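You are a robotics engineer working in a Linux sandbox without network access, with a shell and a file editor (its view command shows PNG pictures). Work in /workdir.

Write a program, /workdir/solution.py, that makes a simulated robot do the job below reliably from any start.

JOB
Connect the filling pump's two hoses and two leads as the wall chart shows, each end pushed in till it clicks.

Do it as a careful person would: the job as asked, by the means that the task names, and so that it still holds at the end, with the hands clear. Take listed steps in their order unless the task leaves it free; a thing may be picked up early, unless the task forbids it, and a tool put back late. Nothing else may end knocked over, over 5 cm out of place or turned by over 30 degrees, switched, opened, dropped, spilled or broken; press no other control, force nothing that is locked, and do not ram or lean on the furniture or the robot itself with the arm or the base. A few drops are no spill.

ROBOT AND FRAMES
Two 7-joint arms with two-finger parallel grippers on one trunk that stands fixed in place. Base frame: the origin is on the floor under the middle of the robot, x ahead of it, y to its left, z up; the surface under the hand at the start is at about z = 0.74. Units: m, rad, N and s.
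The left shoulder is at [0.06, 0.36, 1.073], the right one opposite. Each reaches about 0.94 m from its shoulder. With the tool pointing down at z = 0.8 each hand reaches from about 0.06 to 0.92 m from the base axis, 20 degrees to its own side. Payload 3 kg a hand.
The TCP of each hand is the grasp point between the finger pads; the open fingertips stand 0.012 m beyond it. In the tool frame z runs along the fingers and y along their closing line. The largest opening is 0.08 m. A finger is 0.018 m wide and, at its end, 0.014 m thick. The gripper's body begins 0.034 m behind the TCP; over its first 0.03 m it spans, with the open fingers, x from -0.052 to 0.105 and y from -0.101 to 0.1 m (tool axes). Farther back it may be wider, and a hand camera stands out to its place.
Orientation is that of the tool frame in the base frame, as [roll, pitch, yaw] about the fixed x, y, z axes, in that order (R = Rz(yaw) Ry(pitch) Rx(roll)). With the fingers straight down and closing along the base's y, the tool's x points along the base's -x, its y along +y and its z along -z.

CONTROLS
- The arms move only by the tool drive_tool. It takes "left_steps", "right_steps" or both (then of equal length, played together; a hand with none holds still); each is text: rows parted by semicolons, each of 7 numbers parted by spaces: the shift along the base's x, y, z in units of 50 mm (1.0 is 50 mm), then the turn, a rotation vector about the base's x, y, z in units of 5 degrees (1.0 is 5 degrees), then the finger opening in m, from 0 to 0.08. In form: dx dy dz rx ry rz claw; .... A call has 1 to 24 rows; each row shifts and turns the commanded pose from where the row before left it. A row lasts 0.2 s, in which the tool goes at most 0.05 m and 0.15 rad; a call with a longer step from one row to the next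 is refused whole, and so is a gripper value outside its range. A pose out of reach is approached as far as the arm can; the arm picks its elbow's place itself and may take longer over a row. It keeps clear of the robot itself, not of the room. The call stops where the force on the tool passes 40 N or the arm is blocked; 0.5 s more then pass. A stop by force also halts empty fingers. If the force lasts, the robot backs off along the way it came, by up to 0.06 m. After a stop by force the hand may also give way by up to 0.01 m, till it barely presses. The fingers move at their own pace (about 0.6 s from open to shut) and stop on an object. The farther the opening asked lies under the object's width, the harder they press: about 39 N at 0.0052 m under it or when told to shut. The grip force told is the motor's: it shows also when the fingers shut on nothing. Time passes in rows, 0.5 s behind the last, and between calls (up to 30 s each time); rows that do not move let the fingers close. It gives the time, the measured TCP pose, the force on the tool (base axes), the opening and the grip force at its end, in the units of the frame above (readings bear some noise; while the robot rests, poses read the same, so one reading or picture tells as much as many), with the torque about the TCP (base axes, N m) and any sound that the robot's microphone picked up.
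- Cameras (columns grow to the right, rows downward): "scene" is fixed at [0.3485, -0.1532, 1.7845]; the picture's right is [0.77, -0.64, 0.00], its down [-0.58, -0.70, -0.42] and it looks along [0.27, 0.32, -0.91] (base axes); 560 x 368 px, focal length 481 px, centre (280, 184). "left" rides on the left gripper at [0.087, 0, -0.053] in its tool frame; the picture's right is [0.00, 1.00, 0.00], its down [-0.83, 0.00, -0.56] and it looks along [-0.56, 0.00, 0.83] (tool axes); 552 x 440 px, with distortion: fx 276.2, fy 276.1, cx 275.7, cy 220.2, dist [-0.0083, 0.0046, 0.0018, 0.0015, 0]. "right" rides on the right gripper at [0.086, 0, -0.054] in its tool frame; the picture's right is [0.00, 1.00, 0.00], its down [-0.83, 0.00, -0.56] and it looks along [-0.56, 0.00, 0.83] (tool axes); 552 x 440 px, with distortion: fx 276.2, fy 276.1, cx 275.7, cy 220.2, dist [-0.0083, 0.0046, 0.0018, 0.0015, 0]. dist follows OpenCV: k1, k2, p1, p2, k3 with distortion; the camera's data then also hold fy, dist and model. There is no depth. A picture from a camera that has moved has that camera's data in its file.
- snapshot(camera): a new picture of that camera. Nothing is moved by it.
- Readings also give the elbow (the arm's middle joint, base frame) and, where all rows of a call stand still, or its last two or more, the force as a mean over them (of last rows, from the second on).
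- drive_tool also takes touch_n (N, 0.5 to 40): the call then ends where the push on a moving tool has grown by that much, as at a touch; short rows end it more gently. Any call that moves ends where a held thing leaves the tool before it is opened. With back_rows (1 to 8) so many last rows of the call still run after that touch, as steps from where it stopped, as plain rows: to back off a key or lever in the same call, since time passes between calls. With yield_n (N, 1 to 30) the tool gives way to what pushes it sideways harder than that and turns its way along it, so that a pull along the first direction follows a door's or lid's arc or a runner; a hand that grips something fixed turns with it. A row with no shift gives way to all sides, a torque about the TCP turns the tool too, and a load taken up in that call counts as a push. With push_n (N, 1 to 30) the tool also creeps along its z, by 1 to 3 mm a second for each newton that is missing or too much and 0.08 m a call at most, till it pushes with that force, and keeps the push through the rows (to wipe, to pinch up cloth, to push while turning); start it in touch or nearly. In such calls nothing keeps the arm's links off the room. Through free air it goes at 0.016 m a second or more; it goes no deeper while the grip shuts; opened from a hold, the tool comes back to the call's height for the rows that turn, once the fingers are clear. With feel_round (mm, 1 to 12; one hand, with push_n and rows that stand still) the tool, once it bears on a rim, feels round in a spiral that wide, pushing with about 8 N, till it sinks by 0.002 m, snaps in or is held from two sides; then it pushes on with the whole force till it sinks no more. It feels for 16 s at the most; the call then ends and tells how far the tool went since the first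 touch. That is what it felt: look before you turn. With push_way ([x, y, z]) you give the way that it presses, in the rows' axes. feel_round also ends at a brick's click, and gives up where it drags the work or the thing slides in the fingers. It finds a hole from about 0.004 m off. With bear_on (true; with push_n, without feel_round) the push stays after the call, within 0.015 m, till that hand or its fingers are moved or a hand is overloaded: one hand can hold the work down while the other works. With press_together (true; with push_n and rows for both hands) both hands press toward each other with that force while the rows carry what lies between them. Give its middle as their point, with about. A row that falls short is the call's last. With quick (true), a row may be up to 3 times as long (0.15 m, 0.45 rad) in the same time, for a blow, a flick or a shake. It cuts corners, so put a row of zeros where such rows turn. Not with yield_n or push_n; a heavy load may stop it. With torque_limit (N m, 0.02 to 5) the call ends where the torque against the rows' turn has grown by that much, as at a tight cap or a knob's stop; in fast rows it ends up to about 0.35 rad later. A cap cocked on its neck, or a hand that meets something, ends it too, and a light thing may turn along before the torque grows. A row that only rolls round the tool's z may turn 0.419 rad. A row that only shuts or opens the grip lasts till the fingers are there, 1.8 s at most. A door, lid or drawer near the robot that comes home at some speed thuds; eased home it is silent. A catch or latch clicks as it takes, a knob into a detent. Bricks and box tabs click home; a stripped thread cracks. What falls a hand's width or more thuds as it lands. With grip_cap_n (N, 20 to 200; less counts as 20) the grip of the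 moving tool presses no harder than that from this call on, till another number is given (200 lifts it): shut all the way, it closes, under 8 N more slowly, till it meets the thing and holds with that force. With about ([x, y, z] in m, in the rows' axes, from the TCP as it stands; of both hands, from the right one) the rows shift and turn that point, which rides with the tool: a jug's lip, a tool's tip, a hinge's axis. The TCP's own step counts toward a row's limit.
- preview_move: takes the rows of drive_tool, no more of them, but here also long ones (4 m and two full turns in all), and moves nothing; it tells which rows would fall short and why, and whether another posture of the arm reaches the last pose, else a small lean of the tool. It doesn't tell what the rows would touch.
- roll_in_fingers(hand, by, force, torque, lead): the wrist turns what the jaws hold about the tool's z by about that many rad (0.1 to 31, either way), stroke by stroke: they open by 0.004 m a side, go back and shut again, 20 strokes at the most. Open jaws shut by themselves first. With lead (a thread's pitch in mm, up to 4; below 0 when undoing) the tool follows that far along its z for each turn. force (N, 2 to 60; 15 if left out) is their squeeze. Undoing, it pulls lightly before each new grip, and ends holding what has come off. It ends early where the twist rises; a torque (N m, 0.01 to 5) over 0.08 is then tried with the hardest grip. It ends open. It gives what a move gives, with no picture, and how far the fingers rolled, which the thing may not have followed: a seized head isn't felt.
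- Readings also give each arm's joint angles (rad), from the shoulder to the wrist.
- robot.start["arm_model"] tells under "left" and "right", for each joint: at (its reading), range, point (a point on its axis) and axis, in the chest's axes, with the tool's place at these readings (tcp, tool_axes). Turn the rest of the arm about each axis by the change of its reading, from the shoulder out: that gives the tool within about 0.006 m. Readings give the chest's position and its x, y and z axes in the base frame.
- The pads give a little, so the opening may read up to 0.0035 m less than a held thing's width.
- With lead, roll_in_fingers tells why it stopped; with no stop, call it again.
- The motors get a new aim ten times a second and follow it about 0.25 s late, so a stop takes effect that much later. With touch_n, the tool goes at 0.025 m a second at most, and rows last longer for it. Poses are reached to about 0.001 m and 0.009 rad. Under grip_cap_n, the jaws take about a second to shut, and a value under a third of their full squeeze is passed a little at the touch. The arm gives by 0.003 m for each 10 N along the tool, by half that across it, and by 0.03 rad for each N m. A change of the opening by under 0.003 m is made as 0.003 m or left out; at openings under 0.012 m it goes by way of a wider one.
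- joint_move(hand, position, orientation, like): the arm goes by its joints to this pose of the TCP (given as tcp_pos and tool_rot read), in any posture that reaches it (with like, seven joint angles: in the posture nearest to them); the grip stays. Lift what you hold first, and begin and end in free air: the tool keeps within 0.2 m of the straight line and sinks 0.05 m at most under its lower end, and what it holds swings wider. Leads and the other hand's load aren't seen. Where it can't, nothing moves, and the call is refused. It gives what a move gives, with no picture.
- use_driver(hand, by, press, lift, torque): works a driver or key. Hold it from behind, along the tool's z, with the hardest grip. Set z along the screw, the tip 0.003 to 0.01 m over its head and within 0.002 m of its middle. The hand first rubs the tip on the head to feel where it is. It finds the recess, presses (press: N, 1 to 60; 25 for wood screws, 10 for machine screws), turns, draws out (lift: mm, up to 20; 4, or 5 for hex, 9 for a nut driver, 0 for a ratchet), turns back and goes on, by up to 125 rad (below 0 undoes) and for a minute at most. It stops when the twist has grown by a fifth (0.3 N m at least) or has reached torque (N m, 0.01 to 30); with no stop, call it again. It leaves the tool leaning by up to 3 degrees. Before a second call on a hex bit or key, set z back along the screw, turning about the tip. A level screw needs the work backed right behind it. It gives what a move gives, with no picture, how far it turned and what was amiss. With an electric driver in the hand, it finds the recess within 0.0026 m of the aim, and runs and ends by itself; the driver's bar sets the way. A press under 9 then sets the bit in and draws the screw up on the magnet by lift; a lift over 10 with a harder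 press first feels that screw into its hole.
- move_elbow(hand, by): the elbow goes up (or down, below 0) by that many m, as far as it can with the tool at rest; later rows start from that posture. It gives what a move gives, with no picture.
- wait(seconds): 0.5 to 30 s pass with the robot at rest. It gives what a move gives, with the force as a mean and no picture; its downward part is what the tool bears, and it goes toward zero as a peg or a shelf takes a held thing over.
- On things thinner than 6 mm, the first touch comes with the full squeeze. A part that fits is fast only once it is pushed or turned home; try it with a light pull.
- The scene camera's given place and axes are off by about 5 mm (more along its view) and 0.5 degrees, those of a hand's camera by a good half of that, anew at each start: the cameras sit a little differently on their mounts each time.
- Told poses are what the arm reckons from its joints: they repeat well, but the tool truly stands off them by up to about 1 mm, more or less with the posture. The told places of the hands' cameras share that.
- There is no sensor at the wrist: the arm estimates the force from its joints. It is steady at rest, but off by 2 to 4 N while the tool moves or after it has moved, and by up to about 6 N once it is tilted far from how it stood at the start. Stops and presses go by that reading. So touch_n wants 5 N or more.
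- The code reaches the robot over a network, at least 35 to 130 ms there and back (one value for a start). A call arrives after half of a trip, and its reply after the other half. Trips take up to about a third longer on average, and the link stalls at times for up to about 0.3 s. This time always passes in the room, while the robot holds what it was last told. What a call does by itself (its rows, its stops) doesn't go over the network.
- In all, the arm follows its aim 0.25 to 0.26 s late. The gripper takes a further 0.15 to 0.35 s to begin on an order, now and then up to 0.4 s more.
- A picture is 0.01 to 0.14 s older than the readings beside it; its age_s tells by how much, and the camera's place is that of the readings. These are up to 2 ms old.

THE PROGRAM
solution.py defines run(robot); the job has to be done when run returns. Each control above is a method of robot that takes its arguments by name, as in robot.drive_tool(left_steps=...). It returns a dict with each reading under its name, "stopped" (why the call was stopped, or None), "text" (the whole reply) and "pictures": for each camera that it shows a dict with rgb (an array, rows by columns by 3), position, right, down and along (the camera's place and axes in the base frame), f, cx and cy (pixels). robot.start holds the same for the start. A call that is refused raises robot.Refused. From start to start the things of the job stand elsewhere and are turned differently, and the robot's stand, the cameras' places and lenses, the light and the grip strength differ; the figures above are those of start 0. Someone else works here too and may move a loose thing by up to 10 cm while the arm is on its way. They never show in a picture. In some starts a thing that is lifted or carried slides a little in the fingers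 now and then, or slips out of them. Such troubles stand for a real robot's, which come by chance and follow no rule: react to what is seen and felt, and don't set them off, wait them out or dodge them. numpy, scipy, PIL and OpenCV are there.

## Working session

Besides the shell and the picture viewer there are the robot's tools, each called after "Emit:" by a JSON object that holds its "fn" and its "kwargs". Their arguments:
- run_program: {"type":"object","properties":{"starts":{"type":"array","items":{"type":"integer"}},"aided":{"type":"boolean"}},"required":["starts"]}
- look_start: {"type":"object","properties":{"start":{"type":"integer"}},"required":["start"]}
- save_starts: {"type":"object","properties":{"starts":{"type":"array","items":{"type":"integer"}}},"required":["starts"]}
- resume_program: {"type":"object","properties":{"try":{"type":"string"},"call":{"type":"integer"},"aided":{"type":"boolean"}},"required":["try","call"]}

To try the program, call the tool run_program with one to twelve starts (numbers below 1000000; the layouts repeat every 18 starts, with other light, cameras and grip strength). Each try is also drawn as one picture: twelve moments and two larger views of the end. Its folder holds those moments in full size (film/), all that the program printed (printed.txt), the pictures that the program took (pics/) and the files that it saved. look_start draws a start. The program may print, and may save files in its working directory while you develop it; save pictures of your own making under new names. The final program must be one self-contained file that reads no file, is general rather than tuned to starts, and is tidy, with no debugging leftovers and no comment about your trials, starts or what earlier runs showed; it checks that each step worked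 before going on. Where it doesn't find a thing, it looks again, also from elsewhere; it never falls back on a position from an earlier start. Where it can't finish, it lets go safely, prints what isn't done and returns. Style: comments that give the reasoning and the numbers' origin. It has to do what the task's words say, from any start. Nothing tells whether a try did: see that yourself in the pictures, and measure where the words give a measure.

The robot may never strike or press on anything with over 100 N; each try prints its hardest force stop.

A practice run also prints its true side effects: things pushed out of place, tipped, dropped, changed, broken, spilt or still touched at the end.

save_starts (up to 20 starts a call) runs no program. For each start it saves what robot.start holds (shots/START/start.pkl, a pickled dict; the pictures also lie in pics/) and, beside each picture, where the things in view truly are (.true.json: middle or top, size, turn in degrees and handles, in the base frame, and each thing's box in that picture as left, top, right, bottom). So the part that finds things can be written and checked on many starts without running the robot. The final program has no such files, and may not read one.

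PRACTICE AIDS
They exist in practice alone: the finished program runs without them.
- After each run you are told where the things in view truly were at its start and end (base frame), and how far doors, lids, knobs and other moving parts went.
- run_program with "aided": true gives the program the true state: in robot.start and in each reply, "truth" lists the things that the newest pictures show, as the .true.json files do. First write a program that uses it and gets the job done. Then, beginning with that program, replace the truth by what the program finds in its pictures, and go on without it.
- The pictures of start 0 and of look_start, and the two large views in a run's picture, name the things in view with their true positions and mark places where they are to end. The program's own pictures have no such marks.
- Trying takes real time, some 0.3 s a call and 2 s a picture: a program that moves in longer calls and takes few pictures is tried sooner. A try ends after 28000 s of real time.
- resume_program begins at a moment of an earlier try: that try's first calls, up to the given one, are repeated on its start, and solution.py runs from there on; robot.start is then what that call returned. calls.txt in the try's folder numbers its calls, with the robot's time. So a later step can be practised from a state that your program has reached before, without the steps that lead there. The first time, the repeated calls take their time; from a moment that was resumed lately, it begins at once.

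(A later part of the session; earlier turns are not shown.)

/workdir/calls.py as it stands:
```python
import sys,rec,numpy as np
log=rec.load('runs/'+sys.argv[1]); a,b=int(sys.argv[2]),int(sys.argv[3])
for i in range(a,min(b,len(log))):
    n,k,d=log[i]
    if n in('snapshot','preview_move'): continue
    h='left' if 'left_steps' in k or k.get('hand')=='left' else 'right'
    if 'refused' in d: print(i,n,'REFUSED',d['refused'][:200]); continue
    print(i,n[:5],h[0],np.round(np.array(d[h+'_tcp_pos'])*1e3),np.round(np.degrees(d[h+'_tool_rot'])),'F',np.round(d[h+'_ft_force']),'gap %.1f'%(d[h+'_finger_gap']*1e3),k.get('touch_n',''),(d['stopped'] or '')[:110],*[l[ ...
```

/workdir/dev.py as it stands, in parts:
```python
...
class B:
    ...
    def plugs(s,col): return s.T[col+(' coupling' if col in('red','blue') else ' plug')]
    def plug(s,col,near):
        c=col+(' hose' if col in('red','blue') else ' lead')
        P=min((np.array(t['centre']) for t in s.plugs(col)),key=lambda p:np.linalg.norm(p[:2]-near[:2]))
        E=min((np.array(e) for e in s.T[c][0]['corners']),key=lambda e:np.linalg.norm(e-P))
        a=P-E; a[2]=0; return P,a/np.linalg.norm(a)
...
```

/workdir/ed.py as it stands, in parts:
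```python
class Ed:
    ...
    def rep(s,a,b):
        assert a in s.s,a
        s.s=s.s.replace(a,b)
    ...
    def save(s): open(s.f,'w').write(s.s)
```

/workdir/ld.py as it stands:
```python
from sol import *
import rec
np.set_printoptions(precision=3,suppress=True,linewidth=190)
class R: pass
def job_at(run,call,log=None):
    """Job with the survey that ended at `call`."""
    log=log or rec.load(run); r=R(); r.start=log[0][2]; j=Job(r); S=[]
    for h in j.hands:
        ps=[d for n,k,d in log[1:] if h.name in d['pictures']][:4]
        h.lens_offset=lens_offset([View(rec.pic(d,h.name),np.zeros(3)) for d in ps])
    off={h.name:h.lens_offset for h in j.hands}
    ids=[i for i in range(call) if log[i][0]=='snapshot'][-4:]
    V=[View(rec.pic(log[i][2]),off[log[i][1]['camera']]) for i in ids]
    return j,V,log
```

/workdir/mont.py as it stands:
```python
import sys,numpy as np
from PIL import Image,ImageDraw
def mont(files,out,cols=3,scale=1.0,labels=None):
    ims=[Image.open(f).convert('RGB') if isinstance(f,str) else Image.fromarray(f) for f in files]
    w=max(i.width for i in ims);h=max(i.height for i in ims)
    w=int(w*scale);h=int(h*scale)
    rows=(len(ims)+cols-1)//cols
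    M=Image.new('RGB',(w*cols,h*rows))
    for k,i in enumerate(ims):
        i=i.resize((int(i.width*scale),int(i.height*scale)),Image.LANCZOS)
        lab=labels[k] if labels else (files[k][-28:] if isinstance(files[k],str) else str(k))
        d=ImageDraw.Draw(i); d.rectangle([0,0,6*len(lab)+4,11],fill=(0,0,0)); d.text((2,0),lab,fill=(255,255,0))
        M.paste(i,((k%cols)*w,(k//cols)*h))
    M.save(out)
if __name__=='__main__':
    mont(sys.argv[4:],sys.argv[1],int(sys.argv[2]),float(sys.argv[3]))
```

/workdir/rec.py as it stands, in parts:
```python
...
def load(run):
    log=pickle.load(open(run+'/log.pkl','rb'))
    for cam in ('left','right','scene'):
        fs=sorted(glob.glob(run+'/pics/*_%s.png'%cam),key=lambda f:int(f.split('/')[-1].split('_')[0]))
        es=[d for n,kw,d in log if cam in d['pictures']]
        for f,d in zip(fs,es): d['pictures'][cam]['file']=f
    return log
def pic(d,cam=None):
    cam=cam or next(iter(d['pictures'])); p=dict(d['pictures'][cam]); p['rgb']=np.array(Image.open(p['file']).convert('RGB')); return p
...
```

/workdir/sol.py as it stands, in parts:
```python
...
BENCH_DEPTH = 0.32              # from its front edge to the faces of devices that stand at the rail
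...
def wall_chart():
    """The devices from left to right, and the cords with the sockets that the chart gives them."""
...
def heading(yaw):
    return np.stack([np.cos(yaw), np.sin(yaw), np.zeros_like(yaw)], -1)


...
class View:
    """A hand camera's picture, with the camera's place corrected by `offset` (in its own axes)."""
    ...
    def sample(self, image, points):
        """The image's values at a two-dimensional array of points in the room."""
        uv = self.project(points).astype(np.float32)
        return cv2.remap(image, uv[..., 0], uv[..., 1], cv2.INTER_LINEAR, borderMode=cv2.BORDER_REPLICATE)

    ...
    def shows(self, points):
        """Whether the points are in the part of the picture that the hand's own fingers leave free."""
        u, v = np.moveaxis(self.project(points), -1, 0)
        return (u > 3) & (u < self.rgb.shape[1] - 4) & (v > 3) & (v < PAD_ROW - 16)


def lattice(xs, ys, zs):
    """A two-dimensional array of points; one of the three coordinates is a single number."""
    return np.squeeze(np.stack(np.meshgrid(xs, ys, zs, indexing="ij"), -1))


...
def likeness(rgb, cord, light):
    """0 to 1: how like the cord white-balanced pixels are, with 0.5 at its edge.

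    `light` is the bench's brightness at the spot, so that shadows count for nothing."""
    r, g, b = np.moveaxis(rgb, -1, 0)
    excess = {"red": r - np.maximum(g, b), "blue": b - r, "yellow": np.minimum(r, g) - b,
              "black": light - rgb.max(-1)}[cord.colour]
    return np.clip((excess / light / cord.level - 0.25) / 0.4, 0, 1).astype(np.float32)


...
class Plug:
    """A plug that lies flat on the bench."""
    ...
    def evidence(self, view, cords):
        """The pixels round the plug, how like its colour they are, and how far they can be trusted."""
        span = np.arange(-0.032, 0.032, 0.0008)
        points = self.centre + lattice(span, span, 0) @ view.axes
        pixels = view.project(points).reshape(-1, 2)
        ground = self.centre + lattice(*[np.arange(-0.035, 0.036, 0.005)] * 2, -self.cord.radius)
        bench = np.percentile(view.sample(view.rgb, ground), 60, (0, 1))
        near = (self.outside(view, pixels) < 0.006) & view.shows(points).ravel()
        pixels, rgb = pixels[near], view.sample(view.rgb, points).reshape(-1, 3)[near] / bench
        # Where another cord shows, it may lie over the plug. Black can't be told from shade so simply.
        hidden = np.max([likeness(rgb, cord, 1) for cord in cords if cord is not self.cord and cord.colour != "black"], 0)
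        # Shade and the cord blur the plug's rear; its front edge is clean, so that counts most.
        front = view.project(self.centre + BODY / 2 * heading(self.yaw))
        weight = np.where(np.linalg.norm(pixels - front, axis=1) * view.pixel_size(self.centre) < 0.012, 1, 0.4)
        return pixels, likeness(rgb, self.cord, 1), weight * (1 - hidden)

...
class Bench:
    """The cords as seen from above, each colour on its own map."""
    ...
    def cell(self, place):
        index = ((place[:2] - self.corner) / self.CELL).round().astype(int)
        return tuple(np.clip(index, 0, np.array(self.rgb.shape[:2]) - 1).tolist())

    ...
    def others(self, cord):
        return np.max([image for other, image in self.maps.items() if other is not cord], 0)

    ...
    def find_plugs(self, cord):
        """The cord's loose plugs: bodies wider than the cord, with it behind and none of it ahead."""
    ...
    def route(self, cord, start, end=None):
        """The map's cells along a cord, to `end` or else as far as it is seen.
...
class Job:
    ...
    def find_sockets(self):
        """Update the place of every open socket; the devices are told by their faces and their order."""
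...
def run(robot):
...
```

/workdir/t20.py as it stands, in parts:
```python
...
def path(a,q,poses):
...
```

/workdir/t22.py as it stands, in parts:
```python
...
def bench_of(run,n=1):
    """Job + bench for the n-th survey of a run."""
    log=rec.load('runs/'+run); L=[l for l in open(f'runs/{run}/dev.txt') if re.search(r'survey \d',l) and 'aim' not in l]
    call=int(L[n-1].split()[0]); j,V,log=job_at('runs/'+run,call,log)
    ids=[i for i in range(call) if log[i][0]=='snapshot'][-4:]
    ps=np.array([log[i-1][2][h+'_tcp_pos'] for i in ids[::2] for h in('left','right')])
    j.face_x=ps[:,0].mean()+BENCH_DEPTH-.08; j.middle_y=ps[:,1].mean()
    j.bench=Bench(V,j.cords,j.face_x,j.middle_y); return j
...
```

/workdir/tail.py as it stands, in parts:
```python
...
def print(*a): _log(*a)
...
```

```bash
cd /workdir && awk '$1>=475 && $1<=640' runs/024_start62/dev.txt | cut -c1-200; awk '$1>=163 && $1<=228' runs/024_start62/dev.txt | cut -c1-200 | head -30; grep '!!' runs/024_start56/dev.txt runs/024_start63/dev.txt runs/024_start62/dev.txt runs/024_start55/dev.txt| cut -c1-200; cat > t30.py <<'E'
from t22 import *
j=bench_of('024_start55',8); b=j.bench; c=j.cords[0]
log=rec.load('runs/024_start55')
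ims=[]
P=np.array([.5,.135,.746])
def crop(v,P,r=.045):
    s=np.arange(-r,r,.0003); return v.sample(v.rgb,P+lattice(s,s,0)).astype(np.uint8)
for v in b.views:
    if v.shows(P): ims.append(crop(v,P))
for i in (295,297,299): 
    v=View(rec.pic(log[i][2]),j.hands[1].lens_offset); ims.append(crop(v,P))
i,k=b.cell(P); m=b.maps[c][i-45:i+45,k-45:k+45]; ims.append(cv2.resize(np.uint8(np.dstack([m]*3)*255),ims[0].shape[:2]))
Image.fromarray(np.hstack(ims)).save('v/d.png'); print(b.plugs[c])
E
python3 t30.py
```

```text
 475 survey 12
 475 X 
 475 red hose: taking a plug to pump OUT
 487    grip l [461.  185.7 754.9] yaw 95 tilt 30 open 31 behind 0.0 height 16.4 z 756.5 gap 15.7
 488    grasp l yaw 95 fit 0.78 front [27.1  0.  -8.5] gap 15.7 err along/side/z [ 0.6 -0.2 -0.1] tilt 90 z 8 -> 90 z 8
 497    aim hole-survey [-1.   0.7 -0.6] true-believed [-0.9  0.3  3.8] true z-790 4 tilt 102
 498       push 9 to face -42.5 stopped True click False gap 15.7
 503    aim hole-survey [-1.   0.7 -0.6] true-believed [-0.6  1.2  4.2] true z-790 4 tilt 102
 504       push 9 to face -42.6 stopped True click False gap 15.7
 507    aim hole-survey [-1.   0.7 -0.6] true-believed [-0.5  0.1  3.3] true z-790 3 tilt 102
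 508       push 9 to face -42.5 stopped True click False gap 15.7
 513    aim hole-survey [-1.   0.7 -0.6] true-believed [-0.7  0.7  3.3] true z-790 6 tilt 102
 514       push 9 to face -42.5 stopped True click False gap 15.7
 517    aim hole-survey [-1.   0.7 -0.6] true-believed [0.  0.9 3.8] true z-790 1 tilt 102
 518       push 9 to face -42.1 stopped True click False gap 15.7
 522    aim hole-survey [-1.   0.7 -0.6] true-believed [0.1 0.2 3.4] true z-790 3 tilt 101
 523       push 9 to face -42.5 stopped True click False gap 15.7
 527    aim hole-survey [-1.   0.7 -0.6] true-believed [-0.5  0.1  4. ] true z-790 3 tilt 102
 528       push 9 to face -42.7 stopped True click False gap 15.7
 532    aim hole-survey [-1.   0.7 -0.6] true-believed [-0.3  0.2  4.4] true z-790 9 tilt 102
 533       push 9 to face -42.4 stopped True click False gap 15.7
 538    aim hole-survey [-1.   0.7 -0.6] true-believed [-0.2  0.4  3.7] true z-790 -2 tilt 102
 539       push 9 to face -39.3 stopped False click False gap 15.7
 540       push 24 to face -37.1 stopped True click False gap 15.7
 550       rock [0,0] to face -36.0 click False gap 15.7 False
 578 survey 13
 578 X 
 578 red hose: moving a plug to a free spot
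 578    plan plug [660.  134.2] yaw 44 fit 0.69 raised 0.0  to [532.1  43.9]
 590    grip l [615.   90.2 753.1] yaw 15 tilt 8 open 33 behind 0.063 height 14.3 z 754.4 gap 5.0
 608 survey 14
 608 X 
 608 red hose: taking a plug to pump OUT
 620    grip l [551.   98.4 754.9] yaw 55 tilt 30 open 31 behind 0.0 height 16.1 z 756.0 gap 16.6
 621    grasp l yaw 55 fit 0.81 front [27.3  0.  -8.2] gap 16.6 err along/side/z [-0.5  0.3 -1.1] tilt 90 z 9 -> 90 z 9
 629    aim hole-survey [-1.   0.8 -0.8] true-believed [0.2 0.  1.7] true z-790 1 tilt 90
 630       push 9 to face -38.1 stopped False click False gap 16.6
 631       push 24 to face -27.6 stopped True click True gap 16.6
 631 red hose: clicked into pump OUT
 163 survey 4
 163 X bla:Ored Oblu | blu:ured ubla | red:uyel uyel Oblu ubla
 163 black lead: taking a plug to 12 V unit DC
 175    grip l [509.6 442.5 754.9] yaw 90 tilt 30 open 27 behind 0.0 height 15.9 z 756.1 gap 12.2
 176    grasp l yaw 90 fit 0.70 front [27.2  0.  -9.9] gap 12.2 err along/side/z [-0.5  1.4 -3. ] tilt 77 z 9 -> 77 z 9
 183    aim hole-survey [-1.   0.6 -1.5] true-believed [0.3 0.  2.5] true z-790 1 tilt 77
 184       push 9 to face -36.2 stopped True click False gap 12.2
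 187    aim hole-survey [-1.   0.6 -1.5] true-believed [-0.1  0.3  2.4] true z-790 1 tilt 77
 188       push 9 to face -36.2 stopped True click False gap 12.2
 191    aim hole-survey [-1.   0.6 -1.5] true-believed [0.3 0.  2.5] true z-790 1 tilt 78
 192       push 9 to face -36.1 stopped True click False gap 12.2
 196    aim hole-survey [-1.   0.6 -1.5] true-believed [-0.4  1.1  2.8] true z-790 4 tilt 77
 197       push 9 to face -36.3 stopped True click False gap 12.2
 200    aim hole-survey [-1.   0.6 -1.5] true-believed [0.4 0.6 3.3] true z-790 -1 tilt 78
 201       push 9 to face -36.3 stopped True click False gap 12.2
 204    aim hole-survey [-1.   0.6 -1.5] true-believed [-0.3  0.1  2.7] true z-790 1 tilt 78
 205       push 9 to face -36.1 stopped True click False gap 12.2
 209    aim hole-survey [-1.   0.6 -1.5] true-believed [0.2 0.8 2.7] true z-790 1 tilt 78
 210       push 9 to face -36.2 stopped True click False gap 12.2
 213    aim hole-survey [-1.   0.6 -1.5] true-believed [-0.1  0.3  2.6] true z-790 6 tilt 78
 214       push 9 to face -33.7 stopped False click False gap 12.2
 215       push 24 to face -33.1 stopped True click False gap 12.2
 218       rock [-10,0] to face -28.2 click True gap 12.2 False
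 218 black lead: clicked into 12 V unit DC
 228 survey 5
 228 X blu:ured | red:uyel uyel ubla Oblu
 228 black lead: moving a plug to a free spot
 228    plan plug [485.   73.6] yaw -93 fit 0.71 raised 7.5  to [596.6 183.4]
runs/024_start56/dev.txt:  32       !! move left short [ 116.1 -133.2  -32.1] at [ 476.1  386.8 1027.9] stopped False
runs/024_start56/dev.txt: 177       !! move left short [ 1.5 -0.1  5.5] at [568.3  28.1 766.3] stopped True
runs/024_start63/dev.txt:  21       !! move left short [ 142.3 -209.6  -47.8] at [ 502.3  310.4 1012.2] stopped False
runs/024_start62/dev.txt: 154       !! move left short [-0.3 -0.5  1.5] at [510.9 453.  766.6] stopped True
runs/024_start55/dev.txt: 900       !! move left short [ 0.6 -5.5 15.1] at [659.5  39.5 791.2] stopped False
runs/024_start55/dev.txt:1153       !! move left short [-82.4 -16.3  38. ] at [497.6 543.7 998. ] stopped False
runs/024_start55/dev.txt:1153       !! move right short [  -9.4 -165.5   22. ] at [570.6 -45.5 982. ] stopped False
[Plug(cord=Cord(name='black lead', colour='black', ends=('12 V unit DC', 'pump POWER'), side=1, radius=0.006, pin=0.01, length=0.34, level=0.92, sockets=[Socket(name='12 V unit DC', device=Device(name='12 V unit', face_colour='black', tall=False, ports=('DC',), sockets=[...], stood_at=None), place=None, cord=..., taken=False), Socket(name='pump POWER', device=Device(name='pump', face_colour='grey', tall=True, ports=('POWER', 'IN', 'OUT', 'SWITCH'), sockets=[..., Socket(name='pump IN', device=..., place=None, cord=Cord(name='blue hose', colour='blue', ends=('can OUTLET', 'pump IN'), side=1, radius=0.0079, pin=0.016, length=0.52, level=1.0, sockets=[Socket(name='can OUTLET', device=Device(name='can', face_colour='grey', tall=True, ports=('OUTLET',), sockets=[...], stood_at=None),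 place=None, cord=..., taken=False), ...], lifts=0, misses=0, spots=[]), taken=False), Socket(name='pump OUT', device=..., place=None, cord=Cord(name='red hose', colour='red', ends=('nozzle INLET', 'pump OUT'), side=-1, radius=0.0079, pin=0.016, length=0.52, level=0.9, sockets=[Socket(name='nozzle INLET', device=Device(name='nozzle', face_colour='teal', tall=False, ports=('INLET',), sockets=[...], stood_at=None), place=None, cord=..., taken=False), ...], lifts=0, misses=0, spots=[]), taken=False), Socket(name='pump SWITCH', device=..., place=None, cord=Cord(name='yellow lead', colour='yellow', ends=('start box SIGNAL', 'pump SWITCH'), side=-1, radius=0.006, pin=0.014, length=0.34, level=0.8, sockets=[Socket(name='start box SIGNAL', device=Device(name='start box', face_colour='yellow', tall=False, ports=('SIGNAL',), sockets=[...], stood_at=None), place=None, cord=..., taken=False), ...], lifts=0, misses=0, spots=[]), taken=False)], stood_at=None), place=None, cord=..., taken=False)], lifts=0, misses=0, spots=[]), centre=array([0.495, 0.128, 0.746]), yaw=np.float64(1.699374343858891), fit=np.float64(0.5244210102327918), unseen=0.0)]
```

View /workdir/v/d.png

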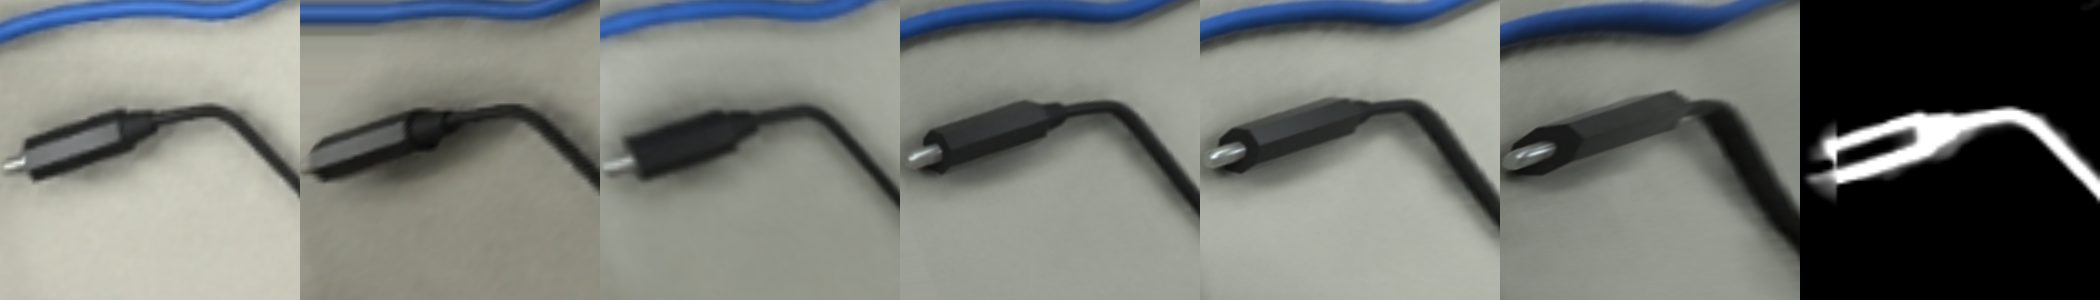

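```bash
cd /workdir && cat rec.py | head -60; cat > t31.py <<'E'
import rec,numpy as np,sys
log=rec.load('runs/'+sys.argv[1]); names=sys.argv[2].split(','); last={}
for i,(n,k,d) in enumerate(log):
    if not(int(sys.argv[3])<=i<=int(sys.argv[4])): continue
    for nm in names:
        ts=[t for t in d.get('truth',[]) or [] if t['name']==nm]
        for t in ts:
            c=np.array(t['centre']); 
            if not any(np.linalg.norm(c-o)<.0025 for o in last.get(nm,[])):
                print(i,n,nm,(c*1e3).round().astype(int),t.get('tilt'),t.get('turn')); last[nm]=last.get(nm,[])+[c]
E
python3 t31.py 024_start55 'blue coupling' 750 1180 | tail -20
```

```text
# development only: records every reply so that perception can be replayed offline
import pickle,glob,numpy as np
from PIL import Image
class Rec:
    def __init__(s,robot):
        s._r=robot; s.start=robot.start; s.Refused=robot.Refused; s.log=[]; s.truth={}; s._add('start',{},robot.start)
    def _add(s,n,kw,r):
        d={k:v for k,v in r.items() if k!='pictures'}
        d['pictures']={c:{k:v for k,v in p.items() if k!='rgb'} for c,p in r.get('pictures',{}).items()}
        s.log.append((n,kw,d))
        for nm in {t['name'] for t in r.get('truth',[])}: s.truth[nm]=[t for t in r['truth'] if t['name']==nm]
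    def save(s): pickle.dump(s.log,open('log.pkl','wb'))
    def __getattr__(s,n):
        f=getattr(s._r,n)
        def g(**kw):
            try: r=f(**kw)
            except s.Refused as e:
                s.log.append((n,kw,{'refused':str(e),'pictures':{}})); raise
            s._add(n,kw,r); return r
        return g
def load(run):
    log=pickle.load(open(run+'/log.pkl','rb'))
    for cam in ('left','right','scene'):
        fs=sorted(glob.glob(run+'/pics/*_%s.png'%cam),key=lambda f:int(f.split('/')[-1].split('_')[0]))
        es=[d for n,kw,d in log if cam in d['pictures']]
        for f,d in zip(fs,es): d['pictures'][cam]['file']=f
    return log
def pic(d,cam=None):
    cam=cam or next(iter(d['pictures'])); p=dict(d['pictures'][cam]); p['rgb']=np.array(Image.open(p['file']).convert('RGB')); return p
class Replay:
    class Refused(Exception): pass
    def __init__(s,run):
        s.log=load(run); s.i=0; s.start=s._out(s.log[0][2])
    def _out(s,d):
        d=dict(d); d['pictures']={c:pic(d,c) for c in d['pictures']}; return d
    def __getattr__(s,n):
        def g(**kw):
            s.i+=1; m,k,d=s.log[s.i]
            assert m==n,('diverged',s.i,m,n)
            if 'refused' in d: raise s.Refused(d['refused'])
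            return s._out(d)
        return g
750 drive_tool blue coupling [715 427 790] 90 None
750 drive_tool blue coupling [692 104 790] 90 None
754 drive_tool blue coupling [703 104 790] 90 None
755 drive_tool blue coupling [715 103 790] 90 None
1025 drive_tool blue coupling [610  -1 750] 77 None
1026 drive_tool blue coupling [607   3 750] 78 None
1028 drive_tool blue coupling [605  -4 749] 90 None
1033 drive_tool blue coupling [600  -3 748] 90 None
1034 drive_tool blue coupling [581  -3 748] 90 None
1055 drive_tool blue coupling [581   0 748] 90 None
```

```bash
cd /workdir && python3 calls.py 024_start55 1013 1036 | cut -c1-210; python3 - <<'E'
import rec
log=rec.load('runs/024_start55')
for i in range(1013,1030):
    t=log[i][2].get('text','')
    print(i,[l for l in t.splitlines() if l.startswith('heard')], [p.get('file') for p in log[i][2]['pictures'].values()])
E
python3 mont.py v/d.png 3 0.6 runs/024_start55/bench1[7-9].jpg runs/024_start55/bench2[0-2].jpg
```

```text
1013 drive r [ 360. -518. 1059.] [-180.    0. -180.] F [-2.  0.  2.] gap 80.1  
1014 joint l [ 562.  169. 1010.] [ 180.    8. -106.] F [1. 1. 1.] gap 79.6  
1015 drive l [597. 169. 882.] [ 180.    8. -106.] F [0. 0. 2.] gap 37.7  
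1017 drive l [597. 169. 834.] [-180.    8. -106.] F [0. 1. 2.] gap 37.7  
1019 drive l [596. 168. 793.] [-180.    8. -106.] F [-0.  0.  4.] gap 37.7  
1021 drive l [596. 168. 762.] [ 180.    8. -106.] F [2. 2. 2.] gap 37.7 6 
1022 drive l [596. 168. 762.] [ 180.    8. -106.] F [2. 2. 2.] gap 11.7  
1023 drive l [596. 170. 797.] [ 180.    8. -106.] F [ 0. -1.  1.] gap 11.7  
1024 drive l [597. 169. 798.] [ 180.    8. -106.] F [-1.  0.  1.] gap 11.7  
1025 drive l [537. 135. 798.] [-180.    8.  132.] F [0. 1. 0.] gap 11.7   heard: pop
1026 drive l [532. 132. 798.] [-180.    8.  123.] F [0. 1. 1.] gap 11.7  
1027 drive l [532. 132. 766.] [-180.    8.  123.] F [-0.  1.  2.] gap 11.7 6 
1028 drive l [532. 132. 761.] [-180.    8.  123.] F [1. 1. 2.] gap 11.7 5 stopped in row 5 (left hand): the force on the tool changed by as much as was asked; the commanded pose now li
1029 drive l [532. 132. 760.] [-180.    8.  123.] F [1. 1. 2.] gap 11.7 5 stopped in row 3 (left hand): the force on the tool changed by as much as was asked; the commanded pose now li
1030 drive l [532. 132. 761.] [-180.    8.  123.] F [1. 1. 2.] gap 11.7  
1031 drive l [532. 132. 761.] [-180.    8.  123.] F [2. 2. 2.] gap 21.8  
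1032 drive l [532. 132. 770.] [-180.    8.  123.] F [-1.  1.  2.] gap 21.8  
1033 drive l [532. 132. 770.] [-180.    8.  122.] F [-1.  2.  2.] gap 44.5  
1034 drive l [532. 133. 820.] [-180.    8.  123.] F [-0.  0.  1.] gap 44.9  
1035 drive l [ 532.  132. 1010.] [-180.    8.  123.] F [ 0. -0.  1.] gap 44.9  
1013 [] []
1014 [] []
1015 [] []
1016 [] ['runs/024_start55/pics/1075_left.png']
1017 [] []
1018 [] ['runs/024_start55/pics/1077_left.png']
1019 [] []
1020 [] ['runs/024_start55/pics/1079_left.png']
1021 [] []
1022 [] []
1023 [] []
1024 [] []
1025 ['heard: pop'] []
1026 [] []
1027 [] []
1028 [] []
1029 [] []
```

View /workdir/v/d.png

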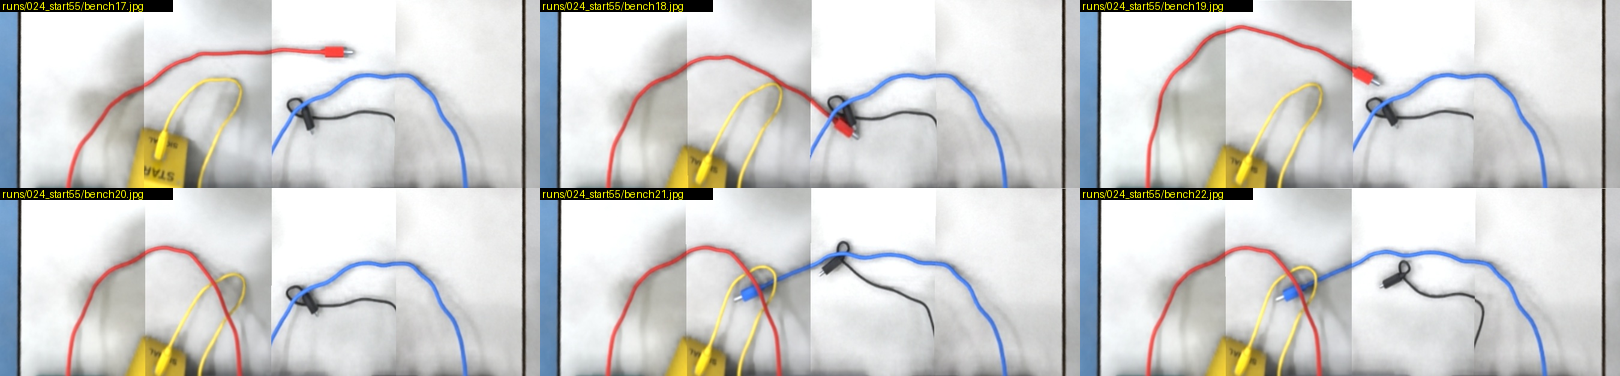

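```bash
cd /workdir && nproc && cp sol.py parts/sol_v5.py && cat > ev.py <<'E'
# offline check of plug finding on all logged surveys: python3 ev.py [run prefixes]
import os; os.environ['OMP_NUM_THREADS']='1'; os.environ['OPENBLAS_NUM_THREADS']='1'
from ld import *
import sys,re,glob,pickle
from multiprocessing import Pool
cv2.setNumThreads(1)
def surveys(run):
    log=rec.load(run); taken=set(); j0=None
    for l in open(run+'/dev.txt'):
        m=re.search(r'clicked into (.*)',l)
        if m: taken.add(m.group(1).strip())
        m=re.search(r'come out of (.*)',l)
        if m: taken.discard(m.group(1).strip())
        m=re.match(r' *(\d+) survey (\d+)',l)
        if not m: continue
        call=int(m.group(1))
        if j0 is None: j0,_,_=job_at(run,call,log)
        j=j0; off={h.name:h.lens_offset for h in j.hands}
        ids=[i for i in range(call) if log[i][0]=='snapshot'][-4:]
        V=[View(rec.pic(log[i][2]),off[log[i][1]['camera']]) for i in ids]
        if j.face_x is None:
            ps=np.array([log[i-1][2][h+'_tcp_pos'] for i in ids[::2] for h in('left','right')])
            j.face_x=ps[:,0].mean()+BENCH_DEPTH-.08; j.middle_y=ps[:,1].mean()
            S=[]
            for h in j.hands: S+=[View(rec.pic(d,h.name),h.lens_offset) for d in [d for n,k,d in log[1:] if h.name in d['pictures']][4:8]]
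            j.face_views=S
            try: j.find_sockets()
            except Exception as e: return
            for s in j.sockets: s.place[0]=j.face_x
        for s in j.sockets: s.taken=s.name in taken
        T={}
        for i in ids:
            for t in log[i][2].get('truth',[]):
                if not any(np.linalg.norm(np.array(t['centre'])-o['centre'])<.004 for o in T.get(t['name'],[])): T.setdefault(t['name'],[]).append(t)
        yield int(m.group(2)),j,V,T
def one(run):
    out=[]
    for n,j,V,T in surveys(run):
        b=Bench(V,j.cords,j.face_x,j.middle_y)
        for c in j.cords:
            ts=[t for t in T.get(c.colour+(' coupling' if c.is_hose else ' plug'),[]) if t['centre'][2]<.775]
            if not c.open_sockets: continue
            used=set()
            for p in b.plugs[c]:
                es=[np.linalg.norm((p.centre+heading(p.yaw)*c.pin/2-t['centre'])[:2]) for t in ts]
                ok=bool(es) and min(es)<.006
                if ok: used.add(int(np.argmin(es)))
                out.append((run[5:],n,c.colour,'ok' if ok else 'FALSE',round(p.fit,2),round(min(es,default=9)*1e3,1)))
            for k,t in enumerate(ts):
                if k not in used: out.append((run[5:],n,c.colour,'MISS',0,np.round(np.array(t['centre'])-[j.face_x,0,.74],3).tolist()))
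    return out
if __name__=='__main__':
    runs=[r for p in sys.argv[1:] for r in sorted(glob.glob('runs/'+p+'*')) if os.path.exists(r+'/dev.txt') and os.path.exists(r+'/log.pkl')]
    with Pool(os.cpu_count()) as P: R_=sum(P.map(one,runs,1),[])
    from collections import Counter
    print(sorted(Counter((r[2],r[3]) for r in R_).items()))
    for c in('black','yellow','blue','red'): print(c,np.percentile([r[4] for r in R_ if r[2]==c and r[3]=='ok'],[0,2,10,50]))
    pickle.dump(R_,open('ev.pkl','wb'))
    for r in R_:
        if r[3]!='ok' and r[2]=='black': print(*r)
E
time python3 ev.py 013 014 015 024
```

```text
2
[(('black', 'FALSE'), 12), (('black', 'MISS'), 23), (('black', 'ok'), 320), (('blue', 'FALSE'), 6), (('blue', 'MISS'), 75), (('blue', 'ok'), 717), (('red', 'FALSE'), 2), (('red', 'MISS'), 80), (('red', 'ok'), 682), (('yellow', 'FALSE'), 3), (('yellow', 'MISS'), 3), (('yellow', 'ok'), 348)]
black [0.52 0.55 0.6  0.72]
yellow [0.55  0.7   0.76  0.845]
blue [0.55  0.633 0.75  0.88 ]
red [0.57  0.646 0.74  0.85 ]
013_start54 8 black MISS 0 [-0.038, -0.012, 0.033]
013_start54 9 black MISS 0 [-0.038, -0.012, 0.033]
013_start58 2 black MISS 0 [-0.169, 0.166, 0.007]
013_start58 3 black MISS 0 [-0.169, 0.166, 0.007]
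014_start54 6 black MISS 0 [-0.158, 0.614, 0.006]
014_start56 2 black FALSE 0.53 6.8
014_start56 2 black MISS 0 [-0.21, 0.389, 0.02]
014_start56 5 black FALSE 0.57 21.2
014_start56 5 black MISS 0 [-0.274, 0.361, 0.009]
014_start56 6 black FALSE 0.6 14.6
014_start56 6 black MISS 0 [-0.16, 0.282, 0.007]
014_start56 7 black MISS 0 [-0.159, 0.283, 0.007]
014_start56 8 black FALSE 0.52 25.2
014_start56 8 black MISS 0 [-0.159, 0.279, 0.007]
014_start56 9 black FALSE 0.6 26.9
014_start56 9 black MISS 0 [-0.149, 0.045, 0.007]
014_start56 10 black FALSE 0.56 26.3
014_start56 10 black MISS 0 [-0.126, 0.279, 0.012]
014_start56 11 black FALSE 0.59 26.4
014_start56 11 black MISS 0 [-0.126, 0.279, 0.012]
014_start56 12 black FALSE 0.57 26.4
014_start56 12 black MISS 0 [-0.126, 0.279, 0.012]
014_start56 14 black FALSE 0.6 22.4
014_start56 14 black MISS 0 [-0.135, 0.126, 0.007]
014_start56 16 black MISS 0 [-0.112, 0.05, 0.011]
014_start56 17 black MISS 0 [-0.112, 0.051, 0.011]
014_start56 18 black MISS 0 [-0.112, 0.051, 0.011]
014_start56 19 black FALSE 0.56 25.8
014_start56 19 black MISS 0 [-0.114, 0.055, 0.01]
014_start56 20 black MISS 0 [-0.162, 0.123, 0.009]
015_start58 2 black MISS 0 [-0.121, 0.091, 0.008]
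024_start55 7 black FALSE 0.53 22.6
024_start55 7 black MISS 0 [-0.223, 0.11, 0.007]
024_start55 8 black FALSE 0.54 21.9
024_start55 8 black MISS 0 [-0.223, 0.11, 0.007]
real	6m23.818s
user	11m22.788s
sys	0m47.811s
```

```bash
cd /workdir && cp ev.pkl ev0.pkl && cat > t32.py <<'E'
from ev import *
from PIL import Image
want={'014_start56':[2,5,6,8,9,10,14,16,20],'013_start58':[2],'015_start58':[2],'024_start55':[8]}
cases=[]
for run,ns in want.items():
    for n,j,V,T in surveys('runs/'+run):
        if n in ns: cases.append((run,n,[s.taken for s in j.sockets],j,V,T))
        if n>=max(ns): break
pickle.dump([(r,n,tk,j.face_x,j.middle_y,[s.place for s in j.sockets],V,T) for r,n,tk,j,V,T in cases],open('cases.pkl','wb'))
E
python3 t32.py; cat > t33.py <<'E'
from ld import *
import pickle
from PIL import Image
ims=[]
for run,n,tk,fx,my,pl,V,T in pickle.load(open('cases.pkl','rb')):
    dev,cords=wall_chart()
    for s,t,p in zip([s for d in dev for s in d.sockets],tk,pl): s.taken=t; s.place=p
    b=Bench(V,cords,fx,my); c=cords[0]
    ts=[t for t in T['black plug'] if t['centre'][2]<.775]
    E=[min([np.linalg.norm((p.centre+heading(p.yaw)*c.pin/2-t['centre'])[:2]) for p in b.plugs[c]],default=.099) for t in ts]
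    t=ts[int(np.argmax(E))]; print(run,n,np.round(np.array(E)*1e3,1),[round(p.fit,2) for p in b.plugs[c]])
    i,k=b.cell(np.array(t['centre'])); r=45
    a=np.pad(np.clip(b.rgb*.8,0,1),((r,r),(r,r),(0,0)))[i:i+2*r,k:k+2*r]; m=np.pad(b.maps[c],r)[i:i+2*r,k:k+2*r]
    ims.append(cv2.resize(np.uint8(np.vstack([a,np.dstack([m]*3)])*255),None,fx=2.5,fy=2.5))
Image.fromarray(np.vstack([np.hstack(ims[:6]),np.hstack(ims[6:12])])).save('v/d.png')
E
python3 t33.py
```

```text
014_start56 2 [6.8] [np.float64(0.53)]
014_start56 5 [21.2] [np.float64(0.57)]
014_start56 6 [14.6] [np.float64(0.6)]
014_start56 8 [25.2] [np.float64(0.52)]
014_start56 9 [26.9] [np.float64(0.6)]
014_start56 10 [26.3] [np.float64(0.56)]
014_start56 14 [22.4] [np.float64(0.6)]
014_start56 16 [99.] []
014_start56 20 [99.] []
013_start58 2 [99.] []
015_start58 2 [  2.1 375.5] [np.float64(0.73)]
024_start55 8 [21.9] [np.float64(0.54)]
```

View /workdir/v/d.png

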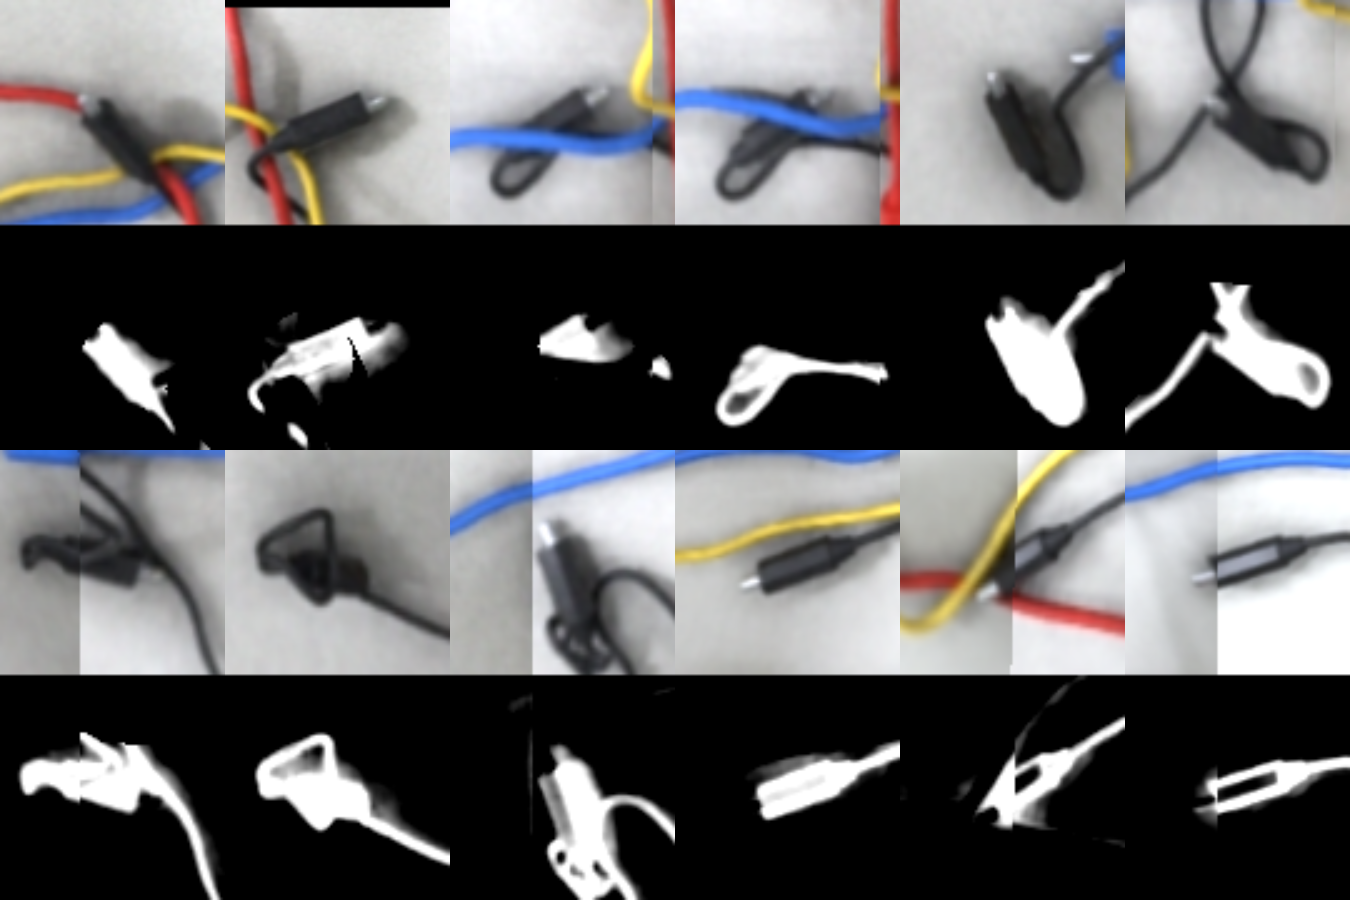

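```bash
cd /workdir && cat ed.py && python3 - <<'E'
from ed import Ed
e=Ed('sol.py')
e.rep('''    return np.clip((excess / light / cord.level - 0.25) / 0.4, 0, 1).astype(np.float32)
''','''    like = np.clip((excess / light / cord.level - 0.25) / 0.4, 0, 1).astype(np.float32)
    if cord.colour == "black":      # one flat of its plug, 5 mm wide, may mirror the lamp and show light grey
        between = cv2.morphologyEx(np.uint8(like > 0.85), cv2.MORPH_CLOSE, cv2.getStructuringElement(cv2.MORPH_ELLIPSE, (9, 9)))
        like = np.maximum(like, between * (np.ptp(rgb, axis=-1) < 0.25))
    return like
''')
e.rep('''    """0 to 1: how like the cord white-balanced pixels are, with 0.5 at its edge.
''','''    """0 to 1: how like the cord a white-balanced picture (of about 1 mm a pixel) is, with 0.5 at its edge.
''')
e.rep('''        pixels, rgb = pixels[near], view.sample(view.rgb, points).reshape(-1, 3)[near] / bench
        # Where another cord shows, it may lie over the plug. Black can't be told from shade so simply.
        hidden = np.max([likeness(rgb, cord, 1) for cord in cords if cord is not self.cord and cord.colour != "black"], 0)
''','''        pixels, rgb = pixels[near], view.sample(view.rgb, points) / bench
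        like = {cord: likeness(rgb, cord, 1).ravel()[near] for cord in cords}
        # Where another cord shows, it may lie over the plug. Black can't be told from shade so simply.
        hidden = np.max([like[cord] for cord in cords if cord is not self.cord and cord.colour != "black"], 0)
''')
e.rep("return pixels, likeness(rgb, self.cord, 1), weight * (1 - hidden)","return pixels, like[self.cord], weight * (1 - hidden)")
e.save()
E
python3 t33.py
```

```text
class Ed:
    def __init__(s,f): s.f=f; s.s=open(f).read()
    def rep(s,a,b):
        assert a in s.s,a
        s.s=s.s.replace(a,b)
    def cut(s,a,b,new):
        i=s.s.index(a); j=s.s.index(b,i); s.s=s.s[:i]+new+s.s[j:]
    def save(s): open(s.f,'w').write(s.s)
014_start56 2 [6.4] [np.float64(0.54)]
014_start56 5 [21.5] [np.float64(0.58)]
014_start56 6 [14.6] [np.float64(0.6)]
014_start56 8 [28.7] [np.float64(0.54)]
014_start56 9 [27.] [np.float64(0.63)]
014_start56 10 [26.6] [np.float64(0.58)]
014_start56 14 [22.2] [np.float64(0.63)]
014_start56 16 [9.7] [np.float64(0.5)]
014_start56 20 [3.1] [np.float64(0.51)]
013_start58 2 [99.] []
015_start58 2 [2.1 3.5] [np.float64(0.72), np.float64(0.6)]
024_start55 8 [0.6] [np.float64(0.8)]
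```

View /workdir/v/d.png

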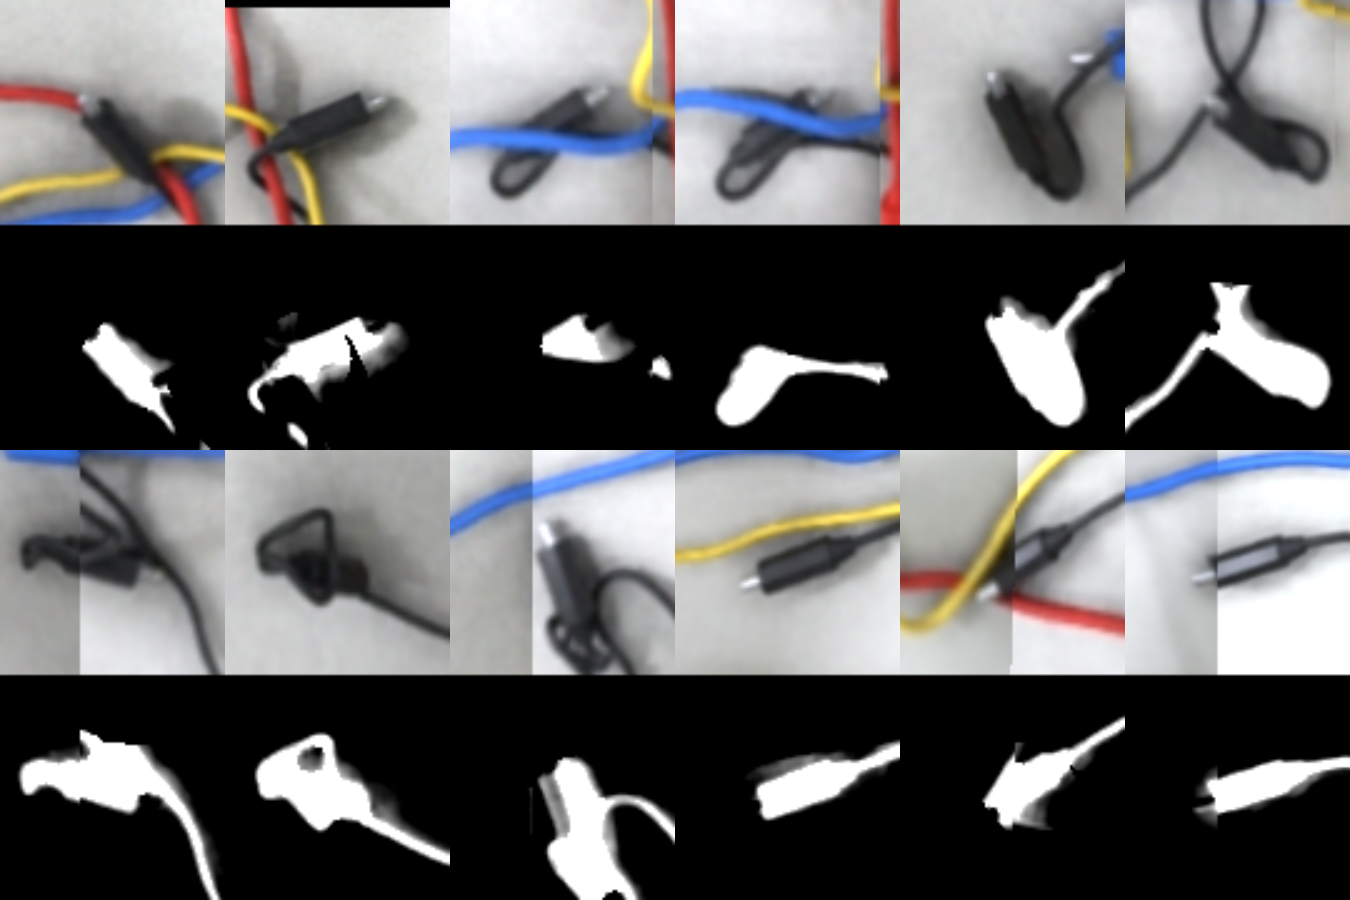

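```bash
cd /workdir && cat > t34.py <<'E'
from ld import *
import pickle
from PIL import Image
cs=pickle.load(open('cases.pkl','rb'))
ims=[]
for k in (9,1):
    run,n,tk,fx,my,pl,V,T=cs[k]
    dev,cords=wall_chart()
    for s,t,p in zip([s for d in dev for s in d.sockets],tk,pl): s.taken=t; s.place=p
    old=Plug.refined
    def rf(s,v,c):
        r=old(s,v,c)
        if s.cord.colour=='black': print(s.centre,round(np.degrees(s.yaw)),'->',r.centre,round(np.degrees(r.yaw)),round(r.fit,2),[round(old(r,[x],c).fit,2) for x in v])
        return r
    Plug.refined=rf; b=Bench(V,cords,fx,my); Plug.refined=old
    P=np.array([t for t in T['black plug'] if t['centre'][2]<.775][0]['centre']); print(P)
    s=np.arange(-.04,.04,.0003)
    ims+=[v.sample(v.rgb,P+lattice(s,s,0)).astype(np.uint8) for v in V if v.shows(P)]
Image.fromarray(np.hstack(ims)).save('v/d.png')
E
python3 t34.py
```

```text
[0.554 0.168 0.746] 290 -> [0.552 0.172 0.746] 291 0.5 [np.float64(0.75), 0, np.float64(0.53), np.float64(0.75)]
[0.553 0.166 0.747]
[0.454 0.351 0.746] 280 -> [0.456 0.347 0.746] 289 0.58 [np.float64(0.62), 0, np.float64(0.57), 0]
[0.448 0.361 0.749]
```

View /workdir/v/d.png

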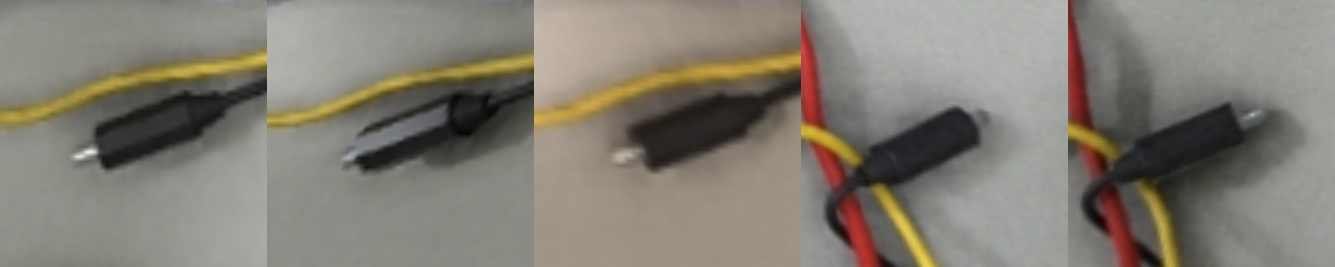

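```bash
cd /workdir && cat > t35.py <<'E'
# cache of small bench cases for the black plug
from ev import *
import sol
def one2(run):
    out=[]
    for n,j,V,T in surveys(run):
        c=j.cords[0]
        if not c.open_sockets: continue
        fp=Bench.find_plugs; Bench.find_plugs=lambda s,c:[]; ds=Bench.drop_shadows; Bench.drop_shadows=lambda s,c:None
        b=Bench(V,j.cords,j.face_x,j.middle_y); Bench.find_plugs=fp; Bench.drop_shadows=ds
        ts=[t for t in T.get('black plug',[]) if t['centre'][2]<.765]
        light = cv2.morphologyEx(cv2.blur(b.rgb.min(2), (3, 3)), cv2.MORPH_CLOSE, np.ones((31, 31), np.uint8))
        light = np.maximum(cv2.blur(light, (7, 7)), 0.4)
        for lv in (0.92,1.02,1.12):
            c.level=lv; b.maps[c]=likeness(b.rgb,c,light); used=set()
            for p in b.find_plugs(c):
                es=[np.linalg.norm((p.centre+heading(p.yaw)*c.pin/2-t['centre'])[:2]) for t in ts]
                ok=bool(es) and min(es)<.006
                if ok: used.add(int(np.argmin(es)))
                out.append((run[5:],n,lv,'ok' if ok else 'FALSE',round(p.fit,2),round(min(es,default=9)*1e3,1)))
            for k,t in enumerate(ts):
                if k not in used: out.append((run[5:],n,lv,'MISS',0,0))
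            if len(ts)==2:
                r=b.route(c,*[np.array(t['centre']) for t in ts]); m=b.maps[c][tuple(r.T)]; o=b.others(c)[tuple(r.T)]
                out.append((run[5:],n,lv,'gaps',((m<.5)&(o<.3)).sum(),0))
        c.level=.92
    return out
if __name__=='__main__':
    runs=[r for p in sys.argv[1:] for r in sorted(glob.glob('runs/'+p+'*')) if os.path.exists(r+'/dev.txt') and os.path.exists(r+'/log.pkl')]
    with Pool(2) as P: R_=sum(P.map(one2,runs,1),[])
    from collections import Counter
    for lv in (0.92,1.02,1.12):
        r=[x for x in R_ if x[2]==lv]
        print(lv,Counter(x[3] for x in r),'fit',np.percentile([x[4] for x in r if x[3]=='ok'],[0,2,10,50]),'err',np.percentile([x[5] for x in r if x[3]=='ok'],[50,90,98]),'gaps',np.percentile([x[4] for x in r if x[3]=='gaps'],[50,90,100]))
        print('  ',[(x[0][1:3]+x[0][-2:],x[1],x[3][0]) for x in r if x[3] in('FALSE','MISS') and x[0]!='014_start56'])
E
time python3 t35.py 012 013 014 015 024
```

```text
0.92 Counter({'ok': 408, 'gaps': 120, 'MISS': 20, 'FALSE': 15}) fit [0.51 0.57 0.61 0.72] err [1.6   2.9   3.586] gaps [0. 0. 9.]
   [('1238', 11, 'F'), ('1238', 11, 'M'), ('1238', 12, 'F'), ('1238', 12, 'M'), ('1240', 5, 'M'), ('1358', 2, 'M'), ('1454', 6, 'M')]
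1.02 Counter({'ok': 410, 'gaps': 120, 'MISS': 18, 'FALSE': 9}) fit [0.51  0.542 0.63  0.75 ] err [1.5 2.7 3.6] gaps [0. 1. 9.]
   [('1238', 11, 'M'), ('1238', 12, 'M'), ('1358', 2, 'M'), ('1454', 6, 'M'), ('2455', 18, 'M')]
1.12 Counter({'ok': 404, 'gaps': 120, 'MISS': 24, 'FALSE': 13}) fit [0.5   0.53  0.65  0.775] err [1.5   2.7   3.694] gaps [ 0.  2. 14.]
   [('1236', 2, 'F'), ('1236', 2, 'M'), ('1237', 18, 'F'), ('1237', 18, 'M'), ('1238', 11, 'M'), ('1238', 12, 'M'), ('1354', 2, 'F'), ('1354', 2, 'M'), ('1355', 7, 'M'), ('1358', 2, 'M'), ('1358', 3, 'M'), ('1360', 9, 'F'), ('1360', 9, 'M'), ('1360', 10, 'F'), ('1360', 10, 'M'), ('1360', 18, 'F'), ('1360', 18, 'M'), ('1454', 6, 'M'), ('1558', 2, 'M'), ('2455', 18, 'M'), ('2463', 5, 'F'), ('2463', 5, 'M')]
real	5m13.279s
user	9m29.777s
sys	0m32.781s
```

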